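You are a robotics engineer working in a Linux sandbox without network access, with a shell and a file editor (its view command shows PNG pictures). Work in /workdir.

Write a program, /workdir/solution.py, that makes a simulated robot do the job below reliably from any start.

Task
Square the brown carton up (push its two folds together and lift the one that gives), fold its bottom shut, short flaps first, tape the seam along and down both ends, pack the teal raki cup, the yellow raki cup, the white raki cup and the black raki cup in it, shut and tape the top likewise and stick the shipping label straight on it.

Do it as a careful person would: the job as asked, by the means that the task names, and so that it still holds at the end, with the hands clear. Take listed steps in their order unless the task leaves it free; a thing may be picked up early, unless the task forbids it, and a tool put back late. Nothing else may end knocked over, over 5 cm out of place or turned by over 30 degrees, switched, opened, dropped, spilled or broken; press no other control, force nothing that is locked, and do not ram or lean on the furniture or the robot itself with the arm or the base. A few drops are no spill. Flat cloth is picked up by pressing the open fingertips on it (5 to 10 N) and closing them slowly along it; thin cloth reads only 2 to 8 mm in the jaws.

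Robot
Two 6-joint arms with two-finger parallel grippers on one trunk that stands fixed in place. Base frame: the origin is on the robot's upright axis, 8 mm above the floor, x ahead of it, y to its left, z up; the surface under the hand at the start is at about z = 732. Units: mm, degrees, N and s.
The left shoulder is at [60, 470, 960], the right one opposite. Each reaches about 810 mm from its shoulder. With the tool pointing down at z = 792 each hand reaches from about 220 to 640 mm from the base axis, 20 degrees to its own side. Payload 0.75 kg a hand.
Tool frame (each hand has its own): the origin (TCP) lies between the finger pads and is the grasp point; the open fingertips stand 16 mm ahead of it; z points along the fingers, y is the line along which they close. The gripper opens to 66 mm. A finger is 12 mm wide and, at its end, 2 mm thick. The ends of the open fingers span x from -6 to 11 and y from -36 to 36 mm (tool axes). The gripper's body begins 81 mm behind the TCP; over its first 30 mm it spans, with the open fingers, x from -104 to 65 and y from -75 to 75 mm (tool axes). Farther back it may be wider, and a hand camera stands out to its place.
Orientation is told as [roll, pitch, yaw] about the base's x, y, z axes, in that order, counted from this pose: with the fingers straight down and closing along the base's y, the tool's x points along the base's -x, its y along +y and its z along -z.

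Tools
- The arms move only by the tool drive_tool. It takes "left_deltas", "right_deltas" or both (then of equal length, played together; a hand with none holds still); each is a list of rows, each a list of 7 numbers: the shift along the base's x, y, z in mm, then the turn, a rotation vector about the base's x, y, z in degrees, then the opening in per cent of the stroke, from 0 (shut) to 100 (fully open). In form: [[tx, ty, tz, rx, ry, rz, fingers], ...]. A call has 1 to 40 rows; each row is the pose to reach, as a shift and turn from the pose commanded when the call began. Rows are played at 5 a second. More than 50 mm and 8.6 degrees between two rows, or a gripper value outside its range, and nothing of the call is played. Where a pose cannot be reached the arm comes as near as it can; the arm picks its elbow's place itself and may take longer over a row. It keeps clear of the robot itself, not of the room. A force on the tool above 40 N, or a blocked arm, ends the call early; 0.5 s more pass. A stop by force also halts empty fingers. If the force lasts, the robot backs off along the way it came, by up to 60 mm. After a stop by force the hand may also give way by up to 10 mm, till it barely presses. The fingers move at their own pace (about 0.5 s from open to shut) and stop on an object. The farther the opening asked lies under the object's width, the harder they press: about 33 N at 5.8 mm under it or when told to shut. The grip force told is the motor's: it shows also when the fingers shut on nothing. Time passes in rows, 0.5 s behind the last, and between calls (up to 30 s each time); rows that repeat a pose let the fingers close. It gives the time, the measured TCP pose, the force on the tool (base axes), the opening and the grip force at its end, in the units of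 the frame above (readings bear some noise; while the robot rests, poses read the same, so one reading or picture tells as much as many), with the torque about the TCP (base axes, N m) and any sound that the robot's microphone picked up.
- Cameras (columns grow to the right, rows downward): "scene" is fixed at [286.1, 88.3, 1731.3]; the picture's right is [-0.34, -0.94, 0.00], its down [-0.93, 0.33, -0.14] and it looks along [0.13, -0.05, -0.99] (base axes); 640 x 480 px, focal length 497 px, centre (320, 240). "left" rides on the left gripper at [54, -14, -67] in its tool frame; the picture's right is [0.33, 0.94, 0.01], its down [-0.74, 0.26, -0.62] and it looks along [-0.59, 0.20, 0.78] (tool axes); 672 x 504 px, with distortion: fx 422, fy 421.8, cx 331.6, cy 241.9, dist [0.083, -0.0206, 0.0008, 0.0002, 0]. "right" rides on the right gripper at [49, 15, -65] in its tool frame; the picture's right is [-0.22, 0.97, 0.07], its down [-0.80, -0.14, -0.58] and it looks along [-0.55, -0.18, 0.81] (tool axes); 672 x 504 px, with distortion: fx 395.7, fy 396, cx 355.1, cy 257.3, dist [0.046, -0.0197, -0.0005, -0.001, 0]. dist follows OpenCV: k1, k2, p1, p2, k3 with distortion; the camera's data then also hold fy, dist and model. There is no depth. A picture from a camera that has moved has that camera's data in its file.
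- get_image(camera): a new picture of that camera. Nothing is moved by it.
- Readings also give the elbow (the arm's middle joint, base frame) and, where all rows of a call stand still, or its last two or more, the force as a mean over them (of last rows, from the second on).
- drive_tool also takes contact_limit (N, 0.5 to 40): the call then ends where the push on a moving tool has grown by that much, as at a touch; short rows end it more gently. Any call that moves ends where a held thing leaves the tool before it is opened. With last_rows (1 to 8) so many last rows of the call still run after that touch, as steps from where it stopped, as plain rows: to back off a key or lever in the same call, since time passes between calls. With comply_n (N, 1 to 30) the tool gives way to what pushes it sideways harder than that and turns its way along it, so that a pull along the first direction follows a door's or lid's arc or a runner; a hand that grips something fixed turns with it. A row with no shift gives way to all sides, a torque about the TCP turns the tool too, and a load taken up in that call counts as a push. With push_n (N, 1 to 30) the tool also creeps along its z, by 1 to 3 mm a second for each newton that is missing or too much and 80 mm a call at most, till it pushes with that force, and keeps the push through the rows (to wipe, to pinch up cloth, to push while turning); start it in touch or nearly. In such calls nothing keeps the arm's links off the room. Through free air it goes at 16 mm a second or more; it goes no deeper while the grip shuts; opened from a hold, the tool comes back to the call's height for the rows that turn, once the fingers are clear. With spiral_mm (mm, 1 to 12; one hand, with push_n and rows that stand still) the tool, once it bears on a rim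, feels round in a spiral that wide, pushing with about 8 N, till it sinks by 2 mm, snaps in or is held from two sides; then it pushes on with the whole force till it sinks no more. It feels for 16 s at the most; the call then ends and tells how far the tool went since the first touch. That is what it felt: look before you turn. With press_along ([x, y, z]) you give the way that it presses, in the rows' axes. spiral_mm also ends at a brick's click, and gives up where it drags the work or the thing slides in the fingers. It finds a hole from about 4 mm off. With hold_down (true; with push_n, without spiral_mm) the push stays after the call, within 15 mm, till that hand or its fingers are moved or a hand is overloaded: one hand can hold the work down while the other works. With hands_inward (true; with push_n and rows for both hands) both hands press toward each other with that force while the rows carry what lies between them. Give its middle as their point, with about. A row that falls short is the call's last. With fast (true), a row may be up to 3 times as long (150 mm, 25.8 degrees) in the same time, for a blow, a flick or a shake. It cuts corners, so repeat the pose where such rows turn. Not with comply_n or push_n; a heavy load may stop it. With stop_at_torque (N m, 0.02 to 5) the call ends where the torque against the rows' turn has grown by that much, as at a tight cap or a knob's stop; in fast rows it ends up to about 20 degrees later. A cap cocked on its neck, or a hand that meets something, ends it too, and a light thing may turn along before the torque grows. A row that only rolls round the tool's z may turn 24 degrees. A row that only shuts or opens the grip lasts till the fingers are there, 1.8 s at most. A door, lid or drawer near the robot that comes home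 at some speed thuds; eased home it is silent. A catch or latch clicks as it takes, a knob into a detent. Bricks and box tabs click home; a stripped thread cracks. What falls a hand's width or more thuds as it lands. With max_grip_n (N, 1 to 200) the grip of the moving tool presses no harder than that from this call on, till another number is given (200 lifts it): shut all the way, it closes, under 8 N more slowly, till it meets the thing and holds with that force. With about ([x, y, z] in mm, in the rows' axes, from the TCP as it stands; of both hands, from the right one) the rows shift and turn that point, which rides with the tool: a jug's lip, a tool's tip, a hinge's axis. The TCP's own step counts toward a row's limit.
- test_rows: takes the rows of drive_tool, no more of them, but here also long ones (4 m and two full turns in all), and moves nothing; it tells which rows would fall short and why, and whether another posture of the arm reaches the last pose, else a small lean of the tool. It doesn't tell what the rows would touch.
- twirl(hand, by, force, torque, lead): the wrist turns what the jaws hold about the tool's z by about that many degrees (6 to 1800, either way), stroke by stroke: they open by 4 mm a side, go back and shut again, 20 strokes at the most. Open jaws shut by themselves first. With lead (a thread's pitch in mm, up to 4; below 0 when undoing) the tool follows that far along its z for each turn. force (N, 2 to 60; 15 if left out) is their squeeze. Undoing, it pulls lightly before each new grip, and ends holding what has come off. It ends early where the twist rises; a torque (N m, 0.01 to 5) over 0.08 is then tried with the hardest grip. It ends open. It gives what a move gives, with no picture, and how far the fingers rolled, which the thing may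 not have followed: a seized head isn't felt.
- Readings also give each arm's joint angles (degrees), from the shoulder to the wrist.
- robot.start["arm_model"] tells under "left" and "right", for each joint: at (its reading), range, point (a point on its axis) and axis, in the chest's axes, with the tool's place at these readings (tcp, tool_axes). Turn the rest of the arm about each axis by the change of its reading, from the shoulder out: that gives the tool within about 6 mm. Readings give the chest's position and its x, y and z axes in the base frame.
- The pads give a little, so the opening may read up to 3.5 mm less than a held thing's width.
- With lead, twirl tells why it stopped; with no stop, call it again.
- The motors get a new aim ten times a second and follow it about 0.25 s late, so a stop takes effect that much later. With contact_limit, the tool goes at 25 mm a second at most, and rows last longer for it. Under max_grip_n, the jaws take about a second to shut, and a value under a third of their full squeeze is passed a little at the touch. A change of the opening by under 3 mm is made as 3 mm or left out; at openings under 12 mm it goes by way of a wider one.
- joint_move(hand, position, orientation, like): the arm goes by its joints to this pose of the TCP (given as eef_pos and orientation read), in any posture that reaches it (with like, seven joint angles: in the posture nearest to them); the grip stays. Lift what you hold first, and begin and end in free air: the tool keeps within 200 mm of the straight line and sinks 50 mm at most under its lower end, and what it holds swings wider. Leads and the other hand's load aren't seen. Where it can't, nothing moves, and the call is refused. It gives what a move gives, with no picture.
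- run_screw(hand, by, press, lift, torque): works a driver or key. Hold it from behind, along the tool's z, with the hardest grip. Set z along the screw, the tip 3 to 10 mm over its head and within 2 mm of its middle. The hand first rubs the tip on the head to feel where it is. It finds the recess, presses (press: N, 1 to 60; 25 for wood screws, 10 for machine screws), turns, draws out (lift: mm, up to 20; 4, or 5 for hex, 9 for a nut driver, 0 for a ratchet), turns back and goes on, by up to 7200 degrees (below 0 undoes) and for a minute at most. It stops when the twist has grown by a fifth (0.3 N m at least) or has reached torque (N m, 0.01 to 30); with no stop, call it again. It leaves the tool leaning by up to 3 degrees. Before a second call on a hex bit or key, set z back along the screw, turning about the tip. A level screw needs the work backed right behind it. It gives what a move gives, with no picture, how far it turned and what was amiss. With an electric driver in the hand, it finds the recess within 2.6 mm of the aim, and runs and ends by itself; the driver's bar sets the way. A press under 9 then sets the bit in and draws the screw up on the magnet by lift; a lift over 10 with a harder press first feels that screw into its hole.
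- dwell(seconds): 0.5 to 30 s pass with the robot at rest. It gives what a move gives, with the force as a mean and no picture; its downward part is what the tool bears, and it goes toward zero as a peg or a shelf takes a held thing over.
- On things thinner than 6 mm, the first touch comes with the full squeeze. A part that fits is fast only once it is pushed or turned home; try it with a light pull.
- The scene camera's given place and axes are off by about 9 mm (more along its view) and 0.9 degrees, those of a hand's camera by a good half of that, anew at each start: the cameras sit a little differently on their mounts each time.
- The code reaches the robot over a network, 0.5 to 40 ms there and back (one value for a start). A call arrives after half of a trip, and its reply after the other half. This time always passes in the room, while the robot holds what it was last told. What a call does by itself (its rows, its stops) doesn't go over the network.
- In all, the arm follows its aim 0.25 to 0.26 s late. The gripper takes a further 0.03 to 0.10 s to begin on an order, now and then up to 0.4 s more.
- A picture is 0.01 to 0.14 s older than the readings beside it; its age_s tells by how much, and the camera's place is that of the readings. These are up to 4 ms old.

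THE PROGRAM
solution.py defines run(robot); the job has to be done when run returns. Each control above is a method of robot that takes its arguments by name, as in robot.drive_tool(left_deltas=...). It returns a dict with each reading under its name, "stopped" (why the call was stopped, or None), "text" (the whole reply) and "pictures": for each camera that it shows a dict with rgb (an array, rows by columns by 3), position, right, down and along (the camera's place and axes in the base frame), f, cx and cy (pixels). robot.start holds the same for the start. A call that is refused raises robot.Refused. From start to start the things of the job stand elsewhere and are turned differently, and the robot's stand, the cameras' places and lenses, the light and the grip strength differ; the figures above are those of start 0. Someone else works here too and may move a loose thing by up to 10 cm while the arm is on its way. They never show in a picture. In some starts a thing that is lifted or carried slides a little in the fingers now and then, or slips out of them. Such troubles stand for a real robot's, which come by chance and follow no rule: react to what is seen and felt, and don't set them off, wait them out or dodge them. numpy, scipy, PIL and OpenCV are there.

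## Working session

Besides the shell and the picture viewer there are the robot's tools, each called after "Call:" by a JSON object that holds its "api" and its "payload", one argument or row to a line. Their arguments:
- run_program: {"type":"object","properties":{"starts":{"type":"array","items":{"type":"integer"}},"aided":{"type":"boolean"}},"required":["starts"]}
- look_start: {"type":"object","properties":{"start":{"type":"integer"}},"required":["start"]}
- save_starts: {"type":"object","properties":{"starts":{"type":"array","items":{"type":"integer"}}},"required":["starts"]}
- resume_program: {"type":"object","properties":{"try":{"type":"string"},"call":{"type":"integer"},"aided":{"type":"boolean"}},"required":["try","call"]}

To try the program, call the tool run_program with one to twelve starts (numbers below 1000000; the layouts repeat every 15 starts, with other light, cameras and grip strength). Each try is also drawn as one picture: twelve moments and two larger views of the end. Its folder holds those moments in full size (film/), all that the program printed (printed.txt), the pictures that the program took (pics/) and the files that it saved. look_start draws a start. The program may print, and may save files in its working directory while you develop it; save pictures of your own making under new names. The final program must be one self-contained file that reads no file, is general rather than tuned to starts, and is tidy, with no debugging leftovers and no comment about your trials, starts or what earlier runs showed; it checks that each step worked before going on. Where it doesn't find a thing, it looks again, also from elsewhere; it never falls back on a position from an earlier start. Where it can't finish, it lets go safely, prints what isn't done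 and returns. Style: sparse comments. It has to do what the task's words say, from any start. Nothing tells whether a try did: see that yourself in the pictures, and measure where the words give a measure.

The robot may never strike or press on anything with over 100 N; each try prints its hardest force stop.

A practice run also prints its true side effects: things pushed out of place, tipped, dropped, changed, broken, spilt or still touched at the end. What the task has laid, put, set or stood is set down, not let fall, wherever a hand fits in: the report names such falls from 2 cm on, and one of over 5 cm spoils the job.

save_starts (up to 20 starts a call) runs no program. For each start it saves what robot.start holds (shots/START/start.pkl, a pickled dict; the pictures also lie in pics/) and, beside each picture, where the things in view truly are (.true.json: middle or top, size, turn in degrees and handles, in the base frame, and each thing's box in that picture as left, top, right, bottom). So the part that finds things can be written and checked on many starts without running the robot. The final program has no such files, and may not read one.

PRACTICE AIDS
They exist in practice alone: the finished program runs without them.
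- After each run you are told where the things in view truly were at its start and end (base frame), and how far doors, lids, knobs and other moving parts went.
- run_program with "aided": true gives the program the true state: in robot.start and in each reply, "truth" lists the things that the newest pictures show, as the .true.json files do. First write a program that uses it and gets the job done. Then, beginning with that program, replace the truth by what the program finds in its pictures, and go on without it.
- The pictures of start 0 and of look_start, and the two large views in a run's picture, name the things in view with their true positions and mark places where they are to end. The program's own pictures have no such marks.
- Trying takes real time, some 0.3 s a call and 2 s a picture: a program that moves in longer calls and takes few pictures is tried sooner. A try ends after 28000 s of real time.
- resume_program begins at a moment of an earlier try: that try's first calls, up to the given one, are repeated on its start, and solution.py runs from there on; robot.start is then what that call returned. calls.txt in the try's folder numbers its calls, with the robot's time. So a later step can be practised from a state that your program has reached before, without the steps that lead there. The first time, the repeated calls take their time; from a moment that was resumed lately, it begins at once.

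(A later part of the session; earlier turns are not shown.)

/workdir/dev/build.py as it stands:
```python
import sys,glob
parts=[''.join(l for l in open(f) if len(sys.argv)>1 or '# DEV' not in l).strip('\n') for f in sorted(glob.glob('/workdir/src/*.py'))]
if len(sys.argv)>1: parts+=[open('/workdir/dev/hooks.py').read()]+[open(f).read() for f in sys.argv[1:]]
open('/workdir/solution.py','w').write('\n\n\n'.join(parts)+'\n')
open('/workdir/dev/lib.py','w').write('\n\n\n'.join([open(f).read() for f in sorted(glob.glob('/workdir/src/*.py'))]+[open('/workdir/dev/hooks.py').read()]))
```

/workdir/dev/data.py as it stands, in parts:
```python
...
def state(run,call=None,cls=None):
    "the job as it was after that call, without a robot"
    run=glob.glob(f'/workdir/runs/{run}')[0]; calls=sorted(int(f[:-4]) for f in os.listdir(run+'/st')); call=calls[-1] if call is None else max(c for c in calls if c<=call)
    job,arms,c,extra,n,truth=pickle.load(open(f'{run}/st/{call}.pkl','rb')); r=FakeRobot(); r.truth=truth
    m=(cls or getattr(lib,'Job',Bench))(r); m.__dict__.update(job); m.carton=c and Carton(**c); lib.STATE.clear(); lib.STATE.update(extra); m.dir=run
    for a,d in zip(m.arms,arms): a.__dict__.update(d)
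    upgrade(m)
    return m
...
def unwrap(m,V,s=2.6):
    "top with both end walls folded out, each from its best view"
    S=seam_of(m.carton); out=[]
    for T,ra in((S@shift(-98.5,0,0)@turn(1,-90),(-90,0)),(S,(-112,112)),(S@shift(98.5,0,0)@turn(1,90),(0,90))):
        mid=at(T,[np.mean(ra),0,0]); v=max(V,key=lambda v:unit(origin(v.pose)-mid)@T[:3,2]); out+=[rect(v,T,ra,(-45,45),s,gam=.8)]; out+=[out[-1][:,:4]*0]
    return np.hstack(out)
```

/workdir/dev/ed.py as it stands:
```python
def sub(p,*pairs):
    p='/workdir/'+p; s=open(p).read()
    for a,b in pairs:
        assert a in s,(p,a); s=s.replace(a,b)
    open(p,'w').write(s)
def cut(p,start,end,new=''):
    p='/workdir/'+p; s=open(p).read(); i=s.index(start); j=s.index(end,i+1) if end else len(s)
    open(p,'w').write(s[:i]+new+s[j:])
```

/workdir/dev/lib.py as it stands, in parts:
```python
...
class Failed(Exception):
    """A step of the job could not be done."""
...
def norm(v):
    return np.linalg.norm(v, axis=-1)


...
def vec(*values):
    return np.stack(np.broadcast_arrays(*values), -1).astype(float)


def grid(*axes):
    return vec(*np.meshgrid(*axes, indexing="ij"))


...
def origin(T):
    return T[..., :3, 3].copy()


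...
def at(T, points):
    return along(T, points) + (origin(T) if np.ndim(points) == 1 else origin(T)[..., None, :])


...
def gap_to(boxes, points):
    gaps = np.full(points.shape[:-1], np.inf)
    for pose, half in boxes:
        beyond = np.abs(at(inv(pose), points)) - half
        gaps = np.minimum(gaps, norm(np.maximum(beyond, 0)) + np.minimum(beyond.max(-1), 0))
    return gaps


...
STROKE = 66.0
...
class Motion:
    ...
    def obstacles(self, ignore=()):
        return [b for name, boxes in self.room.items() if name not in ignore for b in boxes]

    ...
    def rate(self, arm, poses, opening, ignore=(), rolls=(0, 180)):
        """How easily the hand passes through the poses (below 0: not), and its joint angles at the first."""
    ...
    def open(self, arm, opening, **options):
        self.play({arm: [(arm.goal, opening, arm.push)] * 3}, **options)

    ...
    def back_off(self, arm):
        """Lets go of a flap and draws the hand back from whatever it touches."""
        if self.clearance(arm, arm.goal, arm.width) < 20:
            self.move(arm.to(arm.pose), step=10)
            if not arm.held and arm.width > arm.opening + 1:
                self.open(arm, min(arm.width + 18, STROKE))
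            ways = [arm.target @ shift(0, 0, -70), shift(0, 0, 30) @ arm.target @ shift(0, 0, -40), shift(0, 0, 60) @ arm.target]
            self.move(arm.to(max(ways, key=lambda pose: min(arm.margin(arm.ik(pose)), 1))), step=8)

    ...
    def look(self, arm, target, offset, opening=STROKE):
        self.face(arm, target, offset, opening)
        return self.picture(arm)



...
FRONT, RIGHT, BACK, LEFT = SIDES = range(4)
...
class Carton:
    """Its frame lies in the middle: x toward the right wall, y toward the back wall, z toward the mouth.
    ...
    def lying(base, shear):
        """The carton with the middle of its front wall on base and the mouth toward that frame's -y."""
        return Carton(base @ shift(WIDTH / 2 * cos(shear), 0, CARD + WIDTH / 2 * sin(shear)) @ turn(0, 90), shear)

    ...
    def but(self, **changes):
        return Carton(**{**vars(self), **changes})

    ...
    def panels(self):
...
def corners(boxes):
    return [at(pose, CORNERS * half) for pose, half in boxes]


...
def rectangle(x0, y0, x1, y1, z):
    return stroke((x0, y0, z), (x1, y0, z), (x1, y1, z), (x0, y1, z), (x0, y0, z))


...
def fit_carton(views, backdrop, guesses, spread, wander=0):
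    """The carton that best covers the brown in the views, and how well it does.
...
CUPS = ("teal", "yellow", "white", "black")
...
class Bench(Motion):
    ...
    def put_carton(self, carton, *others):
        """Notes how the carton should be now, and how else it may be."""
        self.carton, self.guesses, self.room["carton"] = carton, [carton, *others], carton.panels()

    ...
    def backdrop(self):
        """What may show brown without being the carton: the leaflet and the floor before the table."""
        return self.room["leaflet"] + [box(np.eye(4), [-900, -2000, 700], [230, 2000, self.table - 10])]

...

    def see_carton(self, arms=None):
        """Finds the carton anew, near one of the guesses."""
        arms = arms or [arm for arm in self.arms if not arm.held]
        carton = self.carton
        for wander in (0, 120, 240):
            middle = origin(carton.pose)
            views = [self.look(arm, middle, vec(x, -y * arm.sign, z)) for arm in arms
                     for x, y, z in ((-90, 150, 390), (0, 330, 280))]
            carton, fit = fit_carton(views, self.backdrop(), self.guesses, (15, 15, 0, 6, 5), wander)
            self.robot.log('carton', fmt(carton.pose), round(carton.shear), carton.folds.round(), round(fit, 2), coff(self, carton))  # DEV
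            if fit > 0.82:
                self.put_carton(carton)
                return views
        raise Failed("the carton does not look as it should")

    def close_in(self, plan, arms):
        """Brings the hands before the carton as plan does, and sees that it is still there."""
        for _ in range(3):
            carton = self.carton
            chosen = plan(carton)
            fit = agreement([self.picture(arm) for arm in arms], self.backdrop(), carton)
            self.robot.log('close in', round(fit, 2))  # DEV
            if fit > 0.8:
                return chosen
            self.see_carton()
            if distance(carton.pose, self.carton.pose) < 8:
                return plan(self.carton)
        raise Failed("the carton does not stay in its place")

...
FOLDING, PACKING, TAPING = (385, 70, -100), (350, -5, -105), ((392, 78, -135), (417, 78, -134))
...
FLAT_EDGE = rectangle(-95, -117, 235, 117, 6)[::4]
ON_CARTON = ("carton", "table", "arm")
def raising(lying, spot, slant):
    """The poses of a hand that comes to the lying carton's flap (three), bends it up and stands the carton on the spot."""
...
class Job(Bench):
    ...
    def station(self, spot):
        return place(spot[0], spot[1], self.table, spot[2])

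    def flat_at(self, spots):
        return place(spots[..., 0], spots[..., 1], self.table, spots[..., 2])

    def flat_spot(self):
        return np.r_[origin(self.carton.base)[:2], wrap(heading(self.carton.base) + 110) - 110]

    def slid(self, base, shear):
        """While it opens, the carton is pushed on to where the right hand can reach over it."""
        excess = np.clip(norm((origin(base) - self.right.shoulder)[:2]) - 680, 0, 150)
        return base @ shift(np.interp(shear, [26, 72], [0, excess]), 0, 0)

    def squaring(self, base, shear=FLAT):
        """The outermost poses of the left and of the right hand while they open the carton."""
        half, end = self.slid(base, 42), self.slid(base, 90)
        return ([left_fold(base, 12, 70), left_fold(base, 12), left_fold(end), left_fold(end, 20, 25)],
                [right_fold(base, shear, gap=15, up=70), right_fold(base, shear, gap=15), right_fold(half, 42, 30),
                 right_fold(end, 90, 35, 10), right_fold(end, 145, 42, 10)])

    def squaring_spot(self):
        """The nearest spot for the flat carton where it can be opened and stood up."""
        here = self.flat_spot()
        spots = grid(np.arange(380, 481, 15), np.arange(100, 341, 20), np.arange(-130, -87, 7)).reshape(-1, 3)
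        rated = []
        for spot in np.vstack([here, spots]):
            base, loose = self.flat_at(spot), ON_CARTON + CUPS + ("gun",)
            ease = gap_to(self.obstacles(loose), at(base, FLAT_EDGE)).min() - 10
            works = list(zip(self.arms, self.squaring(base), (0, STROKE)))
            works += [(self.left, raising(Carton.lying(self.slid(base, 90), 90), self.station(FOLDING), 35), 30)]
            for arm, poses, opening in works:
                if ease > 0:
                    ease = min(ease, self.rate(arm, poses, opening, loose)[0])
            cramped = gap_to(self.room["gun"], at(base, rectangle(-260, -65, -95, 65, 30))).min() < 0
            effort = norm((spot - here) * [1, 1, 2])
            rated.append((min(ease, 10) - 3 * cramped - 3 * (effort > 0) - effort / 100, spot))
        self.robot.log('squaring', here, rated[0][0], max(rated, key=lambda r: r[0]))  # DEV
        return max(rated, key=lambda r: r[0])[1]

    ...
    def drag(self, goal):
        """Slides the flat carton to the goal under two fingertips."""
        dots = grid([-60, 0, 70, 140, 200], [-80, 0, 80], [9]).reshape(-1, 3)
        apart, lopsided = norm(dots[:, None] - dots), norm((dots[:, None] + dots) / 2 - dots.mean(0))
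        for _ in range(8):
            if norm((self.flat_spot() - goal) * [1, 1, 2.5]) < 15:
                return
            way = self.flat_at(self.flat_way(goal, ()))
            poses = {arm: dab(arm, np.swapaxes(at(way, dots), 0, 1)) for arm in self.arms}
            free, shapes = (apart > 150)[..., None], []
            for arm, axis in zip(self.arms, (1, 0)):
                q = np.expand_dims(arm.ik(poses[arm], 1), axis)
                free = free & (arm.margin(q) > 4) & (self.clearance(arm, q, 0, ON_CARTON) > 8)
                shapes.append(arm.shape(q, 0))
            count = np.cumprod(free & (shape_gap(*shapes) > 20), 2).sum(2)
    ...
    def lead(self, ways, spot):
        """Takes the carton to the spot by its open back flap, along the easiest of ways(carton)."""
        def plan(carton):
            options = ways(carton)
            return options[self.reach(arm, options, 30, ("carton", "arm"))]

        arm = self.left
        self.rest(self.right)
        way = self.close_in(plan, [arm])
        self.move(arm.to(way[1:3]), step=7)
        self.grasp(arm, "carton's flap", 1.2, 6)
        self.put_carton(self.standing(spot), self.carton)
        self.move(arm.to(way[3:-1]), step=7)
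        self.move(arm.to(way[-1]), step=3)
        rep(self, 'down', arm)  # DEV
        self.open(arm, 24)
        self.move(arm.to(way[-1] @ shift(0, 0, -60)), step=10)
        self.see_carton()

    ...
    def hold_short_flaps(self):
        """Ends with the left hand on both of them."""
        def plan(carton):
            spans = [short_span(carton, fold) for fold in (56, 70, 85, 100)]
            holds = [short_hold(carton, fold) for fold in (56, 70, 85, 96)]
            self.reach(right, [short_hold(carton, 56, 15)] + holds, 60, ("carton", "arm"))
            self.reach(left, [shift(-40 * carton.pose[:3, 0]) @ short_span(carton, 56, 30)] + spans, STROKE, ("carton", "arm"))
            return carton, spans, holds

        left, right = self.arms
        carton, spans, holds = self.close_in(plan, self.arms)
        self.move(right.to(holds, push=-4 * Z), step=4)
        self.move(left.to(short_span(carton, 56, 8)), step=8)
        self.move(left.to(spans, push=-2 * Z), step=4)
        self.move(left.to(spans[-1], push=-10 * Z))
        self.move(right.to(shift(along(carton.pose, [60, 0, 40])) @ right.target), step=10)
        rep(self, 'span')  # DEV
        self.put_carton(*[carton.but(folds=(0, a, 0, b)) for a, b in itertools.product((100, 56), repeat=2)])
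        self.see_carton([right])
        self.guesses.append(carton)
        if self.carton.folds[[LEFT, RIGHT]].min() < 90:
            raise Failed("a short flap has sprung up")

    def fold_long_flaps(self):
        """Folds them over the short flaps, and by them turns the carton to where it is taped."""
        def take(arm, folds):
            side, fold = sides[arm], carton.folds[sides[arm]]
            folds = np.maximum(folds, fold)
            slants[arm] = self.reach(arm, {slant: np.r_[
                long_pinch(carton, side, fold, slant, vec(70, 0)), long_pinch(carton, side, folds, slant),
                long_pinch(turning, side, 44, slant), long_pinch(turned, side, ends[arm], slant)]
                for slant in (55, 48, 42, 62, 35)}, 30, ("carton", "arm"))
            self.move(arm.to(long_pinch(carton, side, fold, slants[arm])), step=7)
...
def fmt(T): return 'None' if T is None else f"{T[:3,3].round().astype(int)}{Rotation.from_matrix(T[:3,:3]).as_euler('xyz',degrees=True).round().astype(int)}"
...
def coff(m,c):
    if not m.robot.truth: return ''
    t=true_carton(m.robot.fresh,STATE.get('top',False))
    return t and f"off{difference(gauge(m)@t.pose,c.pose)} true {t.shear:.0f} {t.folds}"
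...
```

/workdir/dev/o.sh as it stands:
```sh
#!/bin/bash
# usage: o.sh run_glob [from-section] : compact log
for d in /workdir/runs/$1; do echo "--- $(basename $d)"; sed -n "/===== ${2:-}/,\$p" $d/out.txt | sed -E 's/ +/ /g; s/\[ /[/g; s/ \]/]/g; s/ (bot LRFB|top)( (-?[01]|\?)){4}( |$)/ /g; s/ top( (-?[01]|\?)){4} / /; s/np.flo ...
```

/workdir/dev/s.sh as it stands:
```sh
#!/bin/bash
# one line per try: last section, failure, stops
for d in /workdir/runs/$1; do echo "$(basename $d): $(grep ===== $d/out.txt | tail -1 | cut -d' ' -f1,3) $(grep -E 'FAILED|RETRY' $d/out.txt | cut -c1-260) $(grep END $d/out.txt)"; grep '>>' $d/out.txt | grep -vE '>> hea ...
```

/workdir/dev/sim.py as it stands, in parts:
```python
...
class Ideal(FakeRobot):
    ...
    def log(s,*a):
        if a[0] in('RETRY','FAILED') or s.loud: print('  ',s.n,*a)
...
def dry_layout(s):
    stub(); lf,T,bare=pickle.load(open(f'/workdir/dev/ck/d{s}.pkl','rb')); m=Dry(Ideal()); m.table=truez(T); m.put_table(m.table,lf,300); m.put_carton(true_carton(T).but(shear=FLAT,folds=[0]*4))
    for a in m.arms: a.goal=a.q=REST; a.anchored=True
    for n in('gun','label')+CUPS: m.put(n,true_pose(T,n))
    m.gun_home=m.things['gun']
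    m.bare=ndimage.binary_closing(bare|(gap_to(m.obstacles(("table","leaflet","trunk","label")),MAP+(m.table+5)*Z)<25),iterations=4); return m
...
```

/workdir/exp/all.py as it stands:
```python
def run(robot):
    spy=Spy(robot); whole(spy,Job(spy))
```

```bash
cd /workdir && cat dev/ed.py
python - <<'E'
import sys; sys.path.insert(0,'dev')
from ed import *
sub('80_job','''    def squaring_spot(self):
        """The nearest spot for the flat carton where it can be opened and stood up."""
        here = self.flat_spot()
        spots = grid(np.arange(380, 481, 15), np.arange(100, 341, 20), np.arange(-130, -87, 7)).reshape(-1, 3)
        rated = []
        for spot in np.vstack([here, spots]):
            base, loose = self.flat_at(spot), ON_CARTON + CUPS + ("gun",)
            ease = gap_to(self.obstacles(loose), at(base, FLAT_EDGE)).min() - 10
            works = list(zip(self.arms, self.squaring(base), (0, STROKE)))
            works += [(self.left, raising(Carton.lying(self.slid(base, 90), 90), self.station(FOLDING), 35), 30)]
            for arm, poses, opening in works:
                if ease > 0:
                    ease = min(ease, self.rate(arm, poses, opening, loose)[0])
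            cramped = gap_to(self.room["gun"], at(base, rectangle(-260, -65, -95, 65, 30))).min() < 0
            effort = norm((spot - here) * [1, 1, 2])
            rated.append((min(ease, 10) - 3 * cramped - 3 * (effort > 0) - effort / 100, spot))
''','''    def squaring_ease(self, spot):
        """How easily the flat carton can be opened and stood up from there."""
        base, loose = self.flat_at(spot), ON_CARTON + CUPS + ("gun",)
        swept = [corners(Carton.lying(self.slid(base, shear), shear).panels()) for shear in (18, 50, 72)]
        ease = gap_to(self.obstacles(loose), np.r_[at(base, FLAT_EDGE), np.reshape(swept, (-1, 3))]).min() - 5
        works = list(zip(self.arms, self.squaring(base), (0, STROKE)))
        works += [(self.left, raising(Carton.lying(self.slid(base, 90), 90), self.station(FOLDING), 35), 30)]
        for arm, poses, opening in works:
            if ease > 0:
                ease = min(ease, self.rate(arm, poses, opening, loose)[0])
        return min(ease, 10)

    def squaring_spot(self):
        here = self.flat_spot()
        spots = grid(np.arange(380, 481, 15), np.arange(80, 341, 20), np.arange(-130, -87, 6)).reshape(-1, 3)
        rated = []
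        for spot in np.vstack([here, spots]):
            cramped = gap_to(self.room["gun"], at(self.flat_at(spot), rectangle(-260, -65, -95, 65, 30))).min() < 0
            effort = norm((spot - here) * [1, 1, 2])
            rated.append((self.squaring_ease(spot) - 3 * cramped - 3 * (effort > 0) - effort / 100, spot))
''')
sub('80_job','''            if norm((self.flat_spot() - goal) * [1, 1, 2.5]) < 15:
''','''            if norm((self.flat_spot() - goal) * [1, 1, 2.5]) < (20 if self.squaring_ease(self.flat_spot()) > 2 else 4):
''')
sub('80_job','''"carton's flap", 1.2, 6)''','''"carton's flap", 1.2, 22)''')
sub('80_job','''        self.put_carton(*[carton.but(folds=(0, a, 0, b)) for a, b in itertools.product((100, 56), repeat=2)])
        self.see_carton([right])
        self.guesses.append(carton)
        if self.carton.folds[[LEFT, RIGHT]].min() < 90:
            raise Failed("a short flap has sprung up")
''','''        self.put_carton(carton.but(folds=(0, 100, 0, 100)), carton)
''')
sub('25_motion','''                self.open(arm, min(arm.width + 18, STROKE))
            ways''','''                self.open(arm, min(arm.width + 35, STROKE))
            ways''')
E
grep -h " carton \[" runs/09[0-4]*/out.txt | sed -E 's/ +/ /g; s/\[ /[/g' | awk '{print}' | grep -oE '\] [0-9]+ \[[^]]*\] 0\.[0-9]+' | awk '{k=($2<10?"flat":"") $3$4$5$6; v[k]=v[k]" "$NF} END{for(k in v) print k, v[k]}' | cut -c1-260
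python dev/build.py exp/all.py; cd dev; python - <<'E'
from sim import *
for s in range(15):
    m=dry_layout(s); m.robot.loud=True; t=time.time(); g=m.squaring_spot(); print(s,round(m.squaring_ease(g),1),round(time.time()-t))
E
```

```text
def sub(p,*pairs):
    p='/workdir/'+p; s=open(p).read()
    for a,b in pairs:
        assert a in s,(p,a); s=s.replace(a,b)
    open(p,'w').write(s)
def cut(p,start,end,new=''):
    p='/workdir/'+p; s=open(p).read(); i=s.index(start); j=s.index(end,i+1) if end else len(s)
    open(p,'w').write(s[:i]+new+s[j:])
[2.1.-5.-3.]  0.91
[92.95.85.91.]  0.98
[23.2.2.-1.]  0.91
[51.85.50.90.]  0.97
[4.1.-6.1.]  0.95
[0.100.0.56.]  0.94
[3.1.-4.1.]  0.97 0.95 0.95 0.95
[51.82.52.88.]  0.97
[14.2.-2.2.]  0.92
[89.92.91.90.]  0.96
[49.92.51.94.]  0.96
[0.56.0.56.]  0.94 0.93 0.95 0.92 0.93 0.92 0.93 0.95 0.92 0.93 0.95
[-2.4.1.2.]  0.98
[50.89.49.95.]  0.95
flat[0.0.0.0.]  0.98 0.99 0.99 0.97 0.98 0.99 0.97 0.99 0.99 0.99 0.97 0.98 0.98 0.98 0.98 0.99 0.99
[0.56.0.100.]  0.95 0.93 0.93 0.94 0.93 0.94 0.93 0.94 0.94 0.95
[48.84.50.95.]  0.95
[0.0.0.0.]  0.94 0.98 0.95 0.97 0.98 0.9 0.9 0.91 0.9 0.9 0.99 0.98 0.94 0.97 0.84 0.81 0.96 0.96 0.96 0.98 0.98 0.93
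   0 squaring [ 459.1  318.7 -112.1] -8.410091978033307 (np.float64(6.20132792622825), array([ 470.,  240., -116.]))Traceback (most recent call last):
  File "<stdin>", line 3, in <module>
  File "/workdir/dev/ed.py", line 2, in sub
    p='/workdir/'+p; s=open(p).read()
                       ~~~~^^^
FileNotFoundError: [Errno 2] No such file or directory: '/workdir/80_job'
Traceback (most recent call last):
  File "<stdin>", line 3, in <module>
AttributeError: 'Dry' object has no attribute 'squaring_ease'. Did you mean: 'squaring_spot'?
```

```bash
cd /workdir && cat >> dev/ed.py <<'E'
import glob as _g
def _f(k): return _g.glob(f'/workdir/src/{k}*')[0][9:]
def rp(k,a,b): sub(_f(k),(a,b))
def ct(k,a,b,new=''): cut(_f(k),a,b,new)
E
python - <<'E'
import sys; sys.path.insert(0,'dev')
from ed import *
ct('80','    def squaring_spot(self):',"        self.robot.log('squaring'",'''    def squaring_ease(self, spot):
        """How easily the flat carton can be opened and stood up from there."""
        base, loose = self.flat_at(spot), ON_CARTON + CUPS + ("gun",)
        swept = [corners(Carton.lying(self.slid(base, shear), shear).panels()) for shear in (18, 50, 72)]
        ease = gap_to(self.obstacles(loose), np.r_[at(base, FLAT_EDGE), np.reshape(swept, (-1, 3))]).min() - 5
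        works = list(zip(self.arms, self.squaring(base), (0, STROKE)))
        works += [(self.left, raising(Carton.lying(self.slid(base, 90), 90), self.station(FOLDING), 35), 30)]
        for arm, poses, opening in works:
            if ease > 0:
                ease = min(ease, self.rate(arm, poses, opening, loose)[0])
        return min(ease, 10)

    def squaring_spot(self):
        here = self.flat_spot()
        spots = grid(np.arange(380, 481, 15), np.arange(80, 341, 20), np.arange(-130, -87, 6)).reshape(-1, 3)
        rated = []
        for spot in np.vstack([here, spots]):
            cramped = gap_to(self.room["gun"], at(self.flat_at(spot), rectangle(-260, -65, -95, 65, 30))).min() < 0
            effort = norm((spot - here) * [1, 1, 2])
            rated.append((self.squaring_ease(spot) - 3 * cramped - 3 * (effort > 0) - effort / 100, spot))
''')
rp('80','''[1, 1, 2.5]) < 15:
''','''[1, 1, 2.5]) < (20 if self.squaring_ease(self.flat_spot()) > 2 else 4):
''')
rp('80','''"carton's flap", 1.2, 6)''','''"carton's flap", 1.2, 22)''')
ct('80','        self.put_carton(*[carton.but(folds=(0, a, 0, b))','\n    def fold_long_flaps','''        self.put_carton(carton.but(folds=(0, 100, 0, 100)))
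        self.guesses = [carton]
''')
rp('25','''min(arm.width + 18, STROKE))
            ways''','''min(arm.width + 35, STROKE))
            ways''')
ct('70','    def see_carton(','    def close_in','''    def see_carton(self):
        """Finds the carton anew, near one of the guesses."""
        carton = self.carton
        for wander in (90, 240):
            middle = origin(carton.pose)
            views = [self.look(arm, middle, vec(x, -y * arm.sign, z)) for arm in self.arms if not arm.held
                     for x, y, z in ((-90, 150, 390), (0, 330, 280))]
            carton, fit = fit_carton(views, self.backdrop(), self.guesses, (15, 15, 0, 6, 5))
            if fit < 0.925:
                other, better = fit_carton(views, self.backdrop(), self.guesses, (15, 15, 0, 6, 5), wander)
                carton, fit = (other, better) if better > fit + 0.02 else (carton, fit)
            self.robot.log('carton', fmt(carton.pose), round(carton.shear), carton.folds.round(), round(fit, 2), coff(self, carton))  # DEV
            if fit > 0.85:
                self.put_carton(carton)
                return views
        raise Failed("the carton does not look as it should")

''')
E
python dev/build.py exp/all.py; cd dev; python - <<'E'
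from sim import *
for s in range(15):
    m=dry_layout(s); t=time.time(); g=m.squaring_spot(); print(s,m.flat_spot().round(),g.round(),round(m.squaring_ease(g),1),round(time.time()-t))
E
```

```text
0 [ 459.  319. -112.] [ 455.  240. -118.] 10 6
1 [ 498.  277. -108.] [ 470.  200. -118.] 10 7
2 [325. 244. -17.] [ 425.  220. -118.] 7.8 5
3 [471. 156. -95.] [ 440.   80. -118.] 10 8
4 [362. 152. -87.] [ 425.   80. -118.] 10 8
5 [326.  15.  21.] [ 425.   80. -118.] 10 6
6 [390. 214. -59.] [ 425.  200. -118.] 10 7
7 [472.  71. -90.] [ 455.   80. -118.] 10 8
8 [ 497.  267. -110.] [ 425.  240. -118.] 10 6
9 [360. 185. -86.] [ 425.   80. -118.] 10 7
10 [445. 216. -46.] [ 425.  180. -118.] 10 7
11 [459. 250. -61.] [ 440.  140. -118.] 10 7
12 [ 502.  236. -114.] [ 455.  160. -118.] 10 7
13 [476. 282. -79.] [ 470.  180. -118.] 10 8
14 [ 455.  133. -109.] [ 440.  100. -118.] 10 7
```

```bash
cd /workdir && python - <<'E'
import sys; sys.path.insert(0,'dev')
from ed import *
rp('80','''(0, 100, 0, 100)))
        self.guesses = [carton]
''','''(0, 100, 0, 100)), carton)
''')
E
python dev/build.py exp/all.py; cd dev; (python sim.py '[6,4]' & python sim.py '[7,8]'; wait)
```

```text
layout 7 388 calls 30 s
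  tight left take_gun/approach/come 49   3j5@1 
  tight left take_gun/approach/come 49   3j5@1 
layout 6 396 calls 32 s
layout 8 394 calls 31 s
layout 4 377 calls 30 s
```

Call:
{"api": "run_program", "payload": {
  "starts": [49,51,52,53],
  "aided": true
}}

```text
start 49: the program ran to its end; ended at 2860 s after 1239 calls; force stops 0; side effects: none; picture: runs/095_start49/film.png
truly, at the start (base frame, mm): brown carton middle [362.0, 152.0, 734.0], turned -87.0 degrees; teal raki cup middle [313.0, -239.0, 757.0], turned 135.0 degrees; brown carton inside top [323.0, 150.0, 805.0], turned -87.0 degrees; yellow raki cup middle [393.0, -349.0, 757.0], turned -101.0 degrees; white raki cup middle [561.0, -103.0, 757.0], turned 135.0 degrees; black raki cup middle [435.0, -174.0, 757.0], turned -135.0 degrees; shipping label middle [575.0, -322.0, 807.0], turned -57.0 degrees; brown carton back wall middle [370.0, 12.0, 743.0], turned to 178.0 degrees (shut 90.0, open 0.0); brown carton back bottom flap middle [289.0, 8.0, 743.0], turned to 0.0 degrees (shut 90.0, open 0.0); brown carton right wall middle [371.0, -13.0, 736.0], turned to 2.0 degrees (shut 90.0, open 0.0); brown carton back top flap middle [451.0, 17.0, 743.0], turned to 0.0 degrees (shut 90.0, open 0.0); brown carton right top flap middle [449.0, -8.0, 736.0], turned to -0.0 degrees (shut 90.0, open 0.0); brown carton left wall middle [361.0, 177.0, 740.0], turned to 2.0 degrees (shut 90.0, open 0.0); brown carton front bottom flap middle [281.0, 147.0, 734.0], turned to 0.0 degrees (shut 90.0, open 0.0); brown carton left bottom flap middle [283.0, 173.0, 740.0], turned to 0.0 degrees (shut 90.0, open 0.0); brown carton front top flap middle [443.0, 157.0, 734.0], turned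 to 0.0 degrees (shut 90.0, open 0.0)
truly, at the end (base frame, mm): shipping label middle [452.0, 56.0, 827.0], turned -43.0 degrees; loop handle middle [424.0, 578.0, 771.0], turned -17.0 degrees; slate slab middle [366.0, 623.0, 744.0], turned -84.0 degrees; red tape gun middle [403.0, 392.0, 761.0], turned 14.0 degrees; blue t-shirt middle [576.0, -655.0, 758.0], its own corners (two of the hem, then the upper outer ends) [[524.0, -683.0, 738.0], [545.0, -634.0, 734.0], [589.0, -687.0, 733.0], [559.0, -510.0, 739.0]], the middle of its top edge [612.0, -612.0, 734.0], 20% lying open
truly, parts that move: brown carton back wall turns from 90 (shut) to 0 (open) degrees: 178 at the start, 45 to 178 on the way, 90.8 at the end; brown carton back bottom flap turns from 90 (shut) to 0 (open) degrees: 0 at the start, -8.2 to 90.3 on the way, 90 at the end; brown carton right wall turns from 90 (shut) to 0 (open) degrees: 2 at the start, 2 to 92.1 on the way, 89.2 at the end; brown carton back top flap turns from 90 (shut) to 0 (open) degrees: 0 at the start, -2.6 to 90.3 on the way, 90.2 at the end; brown carton right top flap turns from 90 (shut) to 0 (open) degrees: -0 at the start, -0 to 105.9 on the way, 89.9 at the end; brown carton left wall turns from 90 (shut) to 0 (open) degrees: 2 at the start, 2 to 135 on the way, 89.2 at the end; brown carton front bottom flap turns from 90 (shut) to 0 (open) degrees: 0 at the start, 0 to 90.3 on the way, 90 at the end; brown carton left bottom flap turns from 90 (shut) to 0 (open) degrees: 0 at the start, 0 to 102.7 on the way, 89.7 at the end

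start 51: the program ran to its end; ended at 2241 s after 983 calls; force stops 0; side effects: none; picture: runs/095_start51/film.png
truly, at the start (base frame, mm): brown carton middle [390.0, 214.0, 749.0], turned -59.0 degrees; teal raki cup middle [431.0, -74.0, 773.0], turned -154.0 degrees; brown carton inside top [356.0, 194.0, 821.0], turned -59.0 degrees; yellow raki cup middle [589.0, -26.0, 773.0], turned -177.0 degrees; white raki cup middle [358.0, -27.0, 773.0], turned 64.0 degrees; black raki cup middle [519.0, -14.0, 773.0], turned 145.0 degrees; shipping label middle [560.0, -167.0, 823.0], turned -120.0 degrees; brown carton left top flap middle [443.0, 276.0, 756.0], turned to 0.0 degrees (shut 90.0, open 0.0); brown carton left wall middle [377.0, 236.0, 756.0], turned to 2.0 degrees (shut 90.0, open 0.0); brown carton front top flap middle [459.0, 257.0, 749.0], turned to -0.0 degrees (shut 90.0, open 0.0); brown carton left bottom flap middle [311.0, 195.0, 756.0], turned to 0.0 degrees (shut 90.0, open 0.0); brown carton front bottom flap middle [320.0, 172.0, 749.0], turned to -0.0 degrees (shut 90.0, open 0.0); brown carton back top flap middle [532.0, 137.0, 758.0], turned to 0.0 degrees (shut 90.0, open 0.0); brown carton back wall middle [463.0, 95.0, 758.0], turned to 178.0 degrees (shut 90.0, open 0.0); brown carton back bottom flap middle [394.0, 53.0, 758.0], turned to 0.0 degrees (shut 90.0, open 0.0); red tape gun middle [506.0, 506.0, 776.0], turned -6.0 degrees
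truly, at the end (base frame, mm): brown carton middle [485.0, 43.0, 795.0], turned -132.0 degrees; shipping label middle [560.0, -167.0, 823.0], turned -120.0 degrees; blue t-shirt middle [509.0, -532.0, 774.0], its own corners (two of the hem, then the upper outer ends) [[454.0, -555.0, 753.0], [479.0, -509.0, 749.0], [518.0, -566.0, 749.0], [507.0, -386.0, 755.0]], the middle of its top edge [548.0, -494.0, 749.0], 20% lying open; red tape gun middle [524.0, 511.0, 776.0], turned -4.0 degrees
truly, parts that move: brown carton left top flap turns from 90 (shut) to 0 (open) degrees: 0 at the start, 0 to 105.9 on the way, 90 at the end; brown carton left wall turns from 90 (shut) to 0 (open) degrees: 2 at the start, 2 to 135 on the way, 89.2 at the end; brown carton front top flap turns from 90 (shut) to 0 (open) degrees: -0 at the start, -1.2 to 90.3 on the way, 90.3 at the end; brown carton left bottom flap turns from 90 (shut) to 0 (open) degrees: 0 at the start, 0 to 104.5 on the way, 89.7 at the end; brown carton front bottom flap turns from 90 (shut) to 0 (open) degrees: -0 at the start, -1.5 to 90.3 on the way, 90 at the end; brown carton back top flap turns from 90 (shut) to 0 (open) degrees: 0 at the start, -12.4 to 90.3 on the way, 90.3 at the end; brown carton back wall turns from 90 (shut) to 0 (open) degrees: 178 at the start, 45 to 178 on the way, 90.8 at the end; brown carton back bottom flap turns from 90 (shut) to 0 (open) degrees: 0 at the start, -5 to 90.3 on the way, 90 at the end

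start 52: the program ran to its end; ended at 2430 s after 1063 calls; force stops 0; side effects: none; picture: runs/095_start52/film.png
truly, at the start (base frame, mm): brown carton middle [472.0, 71.0, 751.0], turned -90.0 degrees; teal raki cup middle [374.0, -305.0, 774.0], turned -58.0 degrees; brown carton inside top [432.0, 71.0, 823.0], turned -90.0 degrees; yellow raki cup middle [446.0, -394.0, 774.0], turned 70.0 degrees; white raki cup middle [393.0, -216.0, 774.0], turned 126.0 degrees; black raki cup middle [278.0, -176.0, 774.0], turned 14.0 degrees; shipping label middle [570.0, -307.0, 825.0], turned -116.0 degrees; brown carton left bottom flap middle [394.0, 96.0, 758.0], turned to 0.0 degrees (shut 90.0, open 0.0); brown carton front bottom flap middle [390.0, 70.0, 751.0], turned to 0.0 degrees (shut 90.0, open 0.0); brown carton back bottom flap middle [391.0, -69.0, 760.0], turned to 0.0 degrees (shut 90.0, open 0.0); brown carton left wall middle [472.0, 96.0, 758.0], turned to 2.0 degrees (shut 90.0, open 0.0); brown carton right bottom flap middle [395.0, -95.0, 754.0], turned to -0.0 degrees (shut 90.0, open 0.0); brown carton back wall middle [473.0, -69.0, 760.0], turned to 178.0 degrees (shut 90.0, open 0.0); label feeder middle [594.0, -319.0, 787.0], turned -116.0 degrees; brown carton right wall middle [473.0, -94.0, 754.0], turned to 2.0 degrees (shut 90.0, open 0.0); brown carton left top flap middle [549.0, 97.0, 758.0], turned to 0.0 degrees (shut 90.0, open 0.0)
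truly, at the end (base frame, mm): brown carton middle [479.0, 19.0, 797.0], turned -135.0 degrees; shipping label middle [449.0, 48.0, 845.0], turned -43.0 degrees; clay leaf middle [432.0, 534.0, 778.0], turned -92.0 degrees; slate slab middle [434.0, 576.0, 762.0], turned -92.0 degrees; loop handle middle [507.0, 530.0, 788.0], turned -2.0 degrees; blue t-shirt middle [442.0, -719.0, 776.0], its own corners (two of the hem, then the upper outer ends) [[386.0, -739.0, 755.0], [414.0, -694.0, 751.0], [450.0, -753.0, 751.0], [447.0, -573.0, 757.0]], the middle of its top edge [483.0, -683.0, 751.0], 20% lying open; red tape gun middle [505.0, 286.0, 779.0], turned 20.0 degrees; label feeder middle [594.0, -319.0, 787.0], turned -116.0 degrees
truly, parts that move: brown carton left bottom flap turns from 90 (shut) to 0 (open) degrees: 0 at the start, 0 to 105.3 on the way, 89.7 at the end; brown carton front bottom flap turns from 90 (shut) to 0 (open) degrees: 0 at the start, -1 to 90.3 on the way, 90 at the end; brown carton back bottom flap turns from 90 (shut) to 0 (open) degrees: 0 at the start, -10.7 to 90.4 on the way, 90 at the end; brown carton left wall turns from 90 (shut) to 0 (open) degrees: 2 at the start, 2 to 135 on the way, 89.2 at the end; brown carton right bottom flap turns from 90 (shut) to 0 (open) degrees: -0 at the start, -0 to 105.1 on the way, 89.7 at the end; brown carton back wall turns from 90 (shut) to 0 (open) degrees: 178 at the start, 45 to 178 on the way, 90.8 at the end; brown carton right wall turns from 90 (shut) to 0 (open) degrees: 2 at the start, 2 to 92.1 on the way, 89.2 at the end; brown carton left top flap turns from 90 (shut) to 0 (open) degrees: 0 at the start, 0 to 104.4 on the way, 89.9 at the end

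start 53: the program ran to its end; ended at 2814 s after 1178 calls; force stops 0; side effects: none; picture: runs/095_start53/film.png
truly, at the start (base frame, mm): teal raki cup middle [452.0, -6.0, 772.0], turned 129.0 degrees; brown carton inside top [460.0, 280.0, 819.0], turned -110.0 degrees; yellow raki cup middle [489.0, -66.0, 772.0], turned 131.0 degrees; white raki cup middle [411.0, -99.0, 772.0], turned 158.0 degrees; black raki cup middle [325.0, -15.0, 772.0], turned -65.0 degrees; shipping label middle [525.0, -204.0, 821.0], turned -90.0 degrees; brown carton back bottom flap middle [373.0, 163.0, 756.0], turned to 0.0 degrees (shut 90.0, open 0.0); brown carton right bottom flap middle [368.0, 138.0, 750.0], turned to -0.0 degrees (shut 90.0, open 0.0); brown carton back wall middle [450.0, 135.0, 756.0], turned to 178.0 degrees (shut 90.0, open 0.0); brown carton front bottom flap middle [421.0, 294.0, 748.0], turned to 0.0 degrees (shut 90.0, open 0.0); brown carton left bottom flap middle [433.0, 317.0, 754.0], turned to 0.0 degrees (shut 90.0, open 0.0); brown carton right wall middle [441.0, 111.0, 750.0], turned to 2.0 degrees (shut 90.0, open 0.0); brown carton left wall middle [506.0, 290.0, 754.0], turned to 2.0 degrees (shut 90.0, open 0.0); brown carton back top flap middle [526.0, 108.0, 756.0], turned to 0.0 degrees (shut 90.0, open 0.0); brown carton right top flap middle [514.0, 85.0, 750.0], turned to -0.0 degrees (shut 90.0, open 0.0); brown carton front top flap middle [574.0, 239.0, 748.0], turned to 0.0 degrees (shut 90.0, open 0.0)
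truly, at the end (base frame, mm): brown carton middle [476.0, 29.0, 793.0], turned -134.0 degrees; shipping label middle [448.0, 59.0, 841.0], turned -43.0 degrees; red tape gun middle [478.0, 553.0, 775.0], turned 12.0 degrees; blue t-shirt middle [554.0, -512.0, 772.0], its own corners (two of the hem, then the upper outer ends) [[500.0, -537.0, 751.0], [524.0, -489.0, 748.0], [564.0, -545.0, 747.0], [548.0, -366.0, 753.0]], the middle of its top edge [592.0, -472.0, 748.0], 20% lying open
truly, parts that move: brown carton back bottom flap turns from 90 (shut) to 0 (open) degrees: 0 at the start, -6.5 to 90.3 on the way, 90 at the end; brown carton right bottom flap turns from 90 (shut) to 0 (open) degrees: -0 at the start, -0 to 104.5 on the way, 89.7 at the end; brown carton back wall turns from 90 (shut) to 0 (open) degrees: 178 at the start, 45 to 178 on the way, 90.9 at the end; brown carton front bottom flap turns from 90 (shut) to 0 (open) degrees: 0 at the start, -1.4 to 90.3 on the way, 90 at the end; brown carton left bottom flap turns from 90 (shut) to 0 (open) degrees: 0 at the start, 0 to 104.9 on the way, 89.7 at the end; brown carton right wall turns from 90 (shut) to 0 (open) degrees: 2 at the start, 2 to 91.6 on the way, 89.1 at the end; brown carton left wall turns from 90 (shut) to 0 (open) degrees: 2 at the start, 2 to 135 on the way, 89.1 at the end; brown carton back top flap turns from 90 (shut) to 0 (open) degrees: 0 at the start, -6.9 to 90.3 on the way, 90.2 at the end
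```

```bash
cd /workdir && dev/s.sh '095_*' 3 | cut -c1-300; grep -h -E "crack| grip | red |packed" runs/095_*/out.txt | sed -E 's/ +/ /g; s/\[ /[/g' | cut -c1-130
```

```text
095_start49: #1237 rest #116 RETRY stopped in row 5 (right hand): the held thing left the tool; the commanded pose is now the measured one ['set_up1839', 'square1786', 'make_room1545', 'park_cup1573', 'take_cup1610', 'move433', 'play419']
#254 RETRY a hand fell short ['set_up1841', 'lead1818', 'close_in1385', 'plan1814', 'reach489', 'go482', 'play419']
#391 RETRY stopped in row 7 (left hand): the held thing left the tool; the commanded pose is now the measured one ['tape2000', 'take_gun1672', 'move433', 'play419']
#427 RETRY the right hand cannot look at [285. -88. 972.] ['tape2005', 'look531', 'face516']
#501 RETRY the tape does not stick ['tape2017']
#736 RETRY stopped in row 6 (right hand): the held thing left the tool; the commanded pose is now the measured one ['pack1639', 'take_cup1610', 'move433', 'play419']
#851 RETRY a hand fell short ['shut1880', 'fold_long_flaps1964', 'take1933', 'reach489', 'go482', 'play419']
#997 RETRY the left hand cannot reach [ 475.  130. 1021.] ['tape2024', 'roll1991', 'move430']
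#1059 RETRY a hand fell short ['tape2015', 'roll1991', 'move433', 'play419'] #1239 END t 2860.3 cpu 170
#116 >> stopped in row 5 (right hand): the held thing left the tool; the commanded pose is now the measured one
#254 >> left hand out of reach, approached as far as the arm can: row 31 (row 31: the arm can't take that pose from this posture; short by 22.0 mm and 5.0 degrees)
#391 >> stopped in row 7 (left hand): the held thing left the tool; the commanded pose is now the measured one
095_start51: #697 tape2 #741 RETRY the left hand cannot reach [ 476.  134. 1032.] ['tape2024', 'roll1991', 'move430']
#815 RETRY the left hand cannot reach [ 479.  130. 1030.] ['tape2024', 'roll1991', 'move430']
#892 RETRY the left hand cannot reach [ 479.  138. 1034.] ['tape2024', 'roll1991', 'move430']
#967 RETRY the left hand cannot reach [ 481.  141. 1033.] ['tape2024', 'roll1991', 'move430']
#983 FAILED the left hand cannot reach [ 481.  141. 1033.] #983 END t 2240.6 cpu 122
095_start52: #1061 rest #432 RETRY the tape does not lie all along the seam ['tape2036']
#538 RETRY the tape does not lie all along the seam ['tape2036'] #1063 END t 2430.1 cpu 141
095_start53: #1176 rest #397 RETRY the left hand cannot reach [ 454.  135. 1101.] ['tape2024', 'roll1991', 'move430']
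#471 RETRY the left hand cannot reach [ 449.  141. 1104.] ['tape2024', 'roll1991', 'move430']
#546 RETRY the left hand cannot reach [ 451.  145. 1104.] ['tape2024', 'roll1991', 'move430']
#931 RETRY the left hand cannot reach [ 475.  133. 1034.] ['tape2024', 'roll1991', 'move430']
#1015 RETRY the left hand cannot reach [ 472.  134. 1035.] ['tape2024', 'roll1991', 'move430'] #1178 END t 2814.2 cpu 154
#217 crack [9.3 0.1 10.3 332.1 7.3] 24.9
#475 grip x52 y1 z-2 p63.6 1.68 x49 y2 z0 p67.1
#552 grip x48 y-2 z-3 p67.3 1.59 x50 y2 z0 p68.6
#611 red [127, 127, 125, 111, 106, 105, 119, 119, 120, 120, 121, 120, 121, 121, 120, 119, 120]
#694 packed [-34. 30.] true [-39. 33. -15.] 0 41.0
#710 packed [34. 30.] true [34. 34. -15.] 0 -100.0
#728 packed [-34. -30.] true [-35. -31. -15.] 0 -83.0
#779 packed [34. -30.] true [35. -33. -15.] 0 30.0
#973 grip x49 y-0 z-4 p62.2 1.75 x51 y2 z0 p63.5
#1047 grip x51 y0 z-7 p29.8 1.8 x50 y2 z0 p35.0
#1110 grip x49 y-0 z1 p46.7 1.66 x52 y2 z1 p46.4
#1161 red [115, 115, 114, 105, 105, 105, 127, 126, 126, 125, 124, 124, 124, 123, 121, 121, 122]
#196 crack [9.2 -0.5 12. 329.5 7.9] 25.2
#362 grip x54 y0 z-6 p68.9 1.47 x48 y-1 z-1 p73.1
#425 red [127, 125, 124, 112, 109, 110, 131, 131, 130, 132, 131, 131, 128, 129, 128, 128, 127]
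#493 packed [-34. 30.] true [-33. 31. -14.] 0 118.0
#522 packed [34. 30.] true [37. 33. -14.] 0 152.0
#552 packed [-34. -30.] true [-33. -29. -14.] 0 -147.0
#581 packed [34. -33.] true [37. -33. -14.] 0 -152.0
#718 grip x50 y0 z-3 p72.9 1.62 x49 y-1 z0 p73.8
#790 grip x53 y-1 z-7 p70.3 1.42 x47 y-1 z-0 p74.7
#867 grip x48 y-0 z-2 p65.8 1.83 x46 y-1 z-1 p66.7
#942 grip x49 y0 z-2 p68.1 1.93 x48 y-1 z-1 p68.5
#195 crack [7.3 0.2 8.5 329.2 8.9] 26.0
#371 grip x46 y-0 z-0 p46.1 1.73 x46 y0 z-0 p47.5
#432 red [121, 121, 120, 110, 106, 100]
#478 grip x48 y-0 z0 p46.9 1.83 x48 y0 z-1 p47.2
#538 red [128, 125, 125, 111, 108, 100]
#572 grip x47 y0 z1 p44.9 1.76 x48 y0 z-3 p44.5
#631 red [129, 128, 127, 107, 107, 107, 124, 124, 123, 123, 123, 122, 122, 121, 121, 121, 120]
#701 packed [-34. 30.] true [-35. 32. -15.] 0 -76.0
#731 packed [34. 30.] true [34. 30. -15.] 0 62.0
#760 packed [-34. -30.] true [-33. -30. -15.] 0 -58.0
#790 packed [34. -30.] true [36. -31. -15.] 0 95.0
#929 grip x45 y-1 z1 p46.5 1.63 x45 y0 z-0 p46.2
#987 red [111, 109, 110, 110, 108, 108, 126, 124, 126, 122, 122, 122, 122, 121, 121, 120, 121]
#202 crack [9.1 -1.7 12.8 330.3 7.3] 25.0
#374 grip x52 y-1 z-9 p69.9 1.5 x47 y-1 z-0 p74.4
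#456 grip x48 y0 z-1 p73.9 1.89 x49 y-1 z1 p74.8
#530 grip x48 y-0 z-4 p73.3 1.69 x48 y-1 z1 p74.8
#594 grip x52 y1 z0 p48.0 1.8 x51 y-1 z1 p48.9
#644 red [131, 130, 128, 108, 110, 110, 128, 127, 128, 128, 127, 127, 125, 125, 125, 125, 124]
#714 packed [-34. 30.] true [-36. 31. -15.] 0 100.0
#733 packed [34. 30.] true [35. 28. -15.] 0 26.0
#750 packed [-34. -30.] true [-36. -32. -15.] 0 -95.0
#768 packed [34. -33.] true [38. -35. -15.] 0 60.0
#907 grip x49 y-2 z-2 p73.8 1.64 x48 y-1 z1 p75.2
#990 grip x49 y-0 z2 p74.3 1.79 x49 y-0 z2 p74.5
#1065 grip x51 y1 z-1 p55.7 1.85 x51 y-1 z1 p56.7
#1113 red [128, 124, 122, 110, 110, 110, 129, 128, 128, 128, 128, 128, 127, 126, 125, 124, 125]
```

```bash
cd /workdir
dev/o.sh '095_start52' tape | cut -c1-170 | sed -n '1,26p'; grep -h -E " (110.0 -30.0|-110.0 -[0-9.]+ -31)" runs/095_*/out.txt | sed -E 's/ +/ /g; s/\[ /[/g; s/\.0? / /g' | cut -c1-75 | grep -- "110 -30"
```

```text
--- 095_start52
#343 ===== tape t 768.9
#348 spot gun 1 [382 363 780][0 0 25] 0.26 [-2.9 -0.5 -7.2 -0.7]
#355 spot gun 2 [384 367 780][0 0 24] 0.33 [-1 3.5 -7.2 -2.3]
#358 spot gun 1 [382 363 780][0 0 25] 0.24 [-2.9 -0.5 -7.2 -0.6]
#360 grasp tape gun left 23.5
#371 grip x46 y-0 z-0 p46.1 1.73 x46 y0 z-0 p47.5
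#376 close in 0.23
#384 carton [395 85 868][0 0 -134] 89 [48 87 48 87] 0.96 off[-0 -0.8 -0 -0.1 -0 0.8] true 90 [48.6 86.6 48.1 86.6]
#390 pressed wall 89 89 91 bot LRFB 90 90 90 90 [347 134 866][-90 0 -135] R e[-5 0 -1] F[-4 -5 14] w35
#391 -122 -39 -31 [-123 0 -40] true [-123 5 -39] lean-31 F [-0 4 -5] [397 84 -135 89 90]
(rip) #392 -110 -39 -31 [-107 -3 -40] true [-110 1 -41] lean-30 F [-3 -8 -4] [397 84 -135 89 90]
(rip, rip, rip, rip) #393 -88 12 -20 [-82 0 7] true [-74 -1 12] lean-24 F [-1 -4 5] [398 84 -134 89 90]
#396 side top ? ? ? -4 [347 134 866][-90 0 -134] R e[1 -1 0] F[1 0 16] w0
(rip, rip, rip) #398 >> heard: rip, rip, rip, rip, rip
(rip, rip) #400 >> heard: rip
#400 110 -30 66 [88 -0 -32] true [112 -14 -35] lean65 F [1 -0 -4] [371 81 -136 89 90]
#401 110 -32 60 [93 0 -33] true [117 -11 -35] lean60 F [3 0 -5] [371 81 -136 89 90]
#402 110 -32 55 [93 -1 -33] true [117 -15 -35] lean54 F [4 -0 -4] [371 81 -136 89 90]
#403 110 -32 50 [93 -1 -33] true [117 -13 -34] lean50 F [4 1 -4] [371 81 -136 89 90]
#404 110 -32 45 [93 -0 -33] true [115 -15 -40] lean44 F [4 -0 -5] [371 81 -136 89 90]
#405 110 -32 40 [91 -0 -33] true [114 -15 -38] lean39 F [3 -0 -3] [371 81 -136 89 90]
#406 110 -32 35 [92 -2 -32] true [116 -16 -38] lean34 F [4 -1 -4] [370 80 -136 89 90]
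(snap) #407 110 -32 30 [92 -1 -32] true [119 -15 -38] lean29 F [4 -1 -4] [370 79 -136 89 90]
#409 170 60 30 [170 1 59] true [196 -10 53] lean29 F [0 0 -5] [369 79 -136 89 90]
#416 laid 0 [-2.2 0.2 5.4]
#498 -110 -30 -31 [-100 -2 -33.] true [-110 9 -49.] lean-25 F [-4 -3 -7.] [
#581 110 -30 66 [105 -1 -33.] true [113 -4 -46.] lean61 F [4 3 -3.] [412 48
#1131 110 -30 66 [108 -1 -33.] true [113 8 -51.] lean58 F [4 3 -3.] [433 77
#386 -110 -30 -31 [-105 -2 -33.] true [-111 3 -47.] lean-27 F [-4 -5 -6.] [
#395 110 -30 66 [111 -2 -34.] true [111 -12 -45.] lean62 F [4 5 -2.] [393 9
#400 110 -30 66 [88 -0 -32.] true [112 -14 -35.] lean65 F [1 -0 -4.] [371 8
#505 110 -30 66 [90 -1 -33.] true [111 -7 -31.] lean67 F [-1 0 -3.] [350 70
#601 110 -30 66 [108 -1 -33.] true [113 -4 -37.] lean63 F [4 4 -3.] [341 71
#958 110 -30 66 [107 -1 -33.] true [113 -1 -37.] lean64 F [3 4 -3.] [421 77
#614 110 -30 66 [110 -0 -34.] true [112 -15 -40.] lean62 F [3 4 -3.] [390 1
#1085 110 -30 66 [110 -2 -33.] true [112 -5 -39.] lean62 F [3 4 -3.] [420 8
```

```bash
cd /workdir && ./p <<'E'
ims=[]
for r,n in (('52',432),('52',631),('52',987),('49',611),('49',1161),('53',1113)):
    m=state('095_start'+r,n); V=views(m,n-15,n)[-4:]; ims.append(unwrap(m,V,1.6))
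cv2.imwrite('/workdir/view/a.png',np.vstack([np.hstack(ims[k:k+2]) for k in (0,2,4)]))
E
```

```text
(no output)
```

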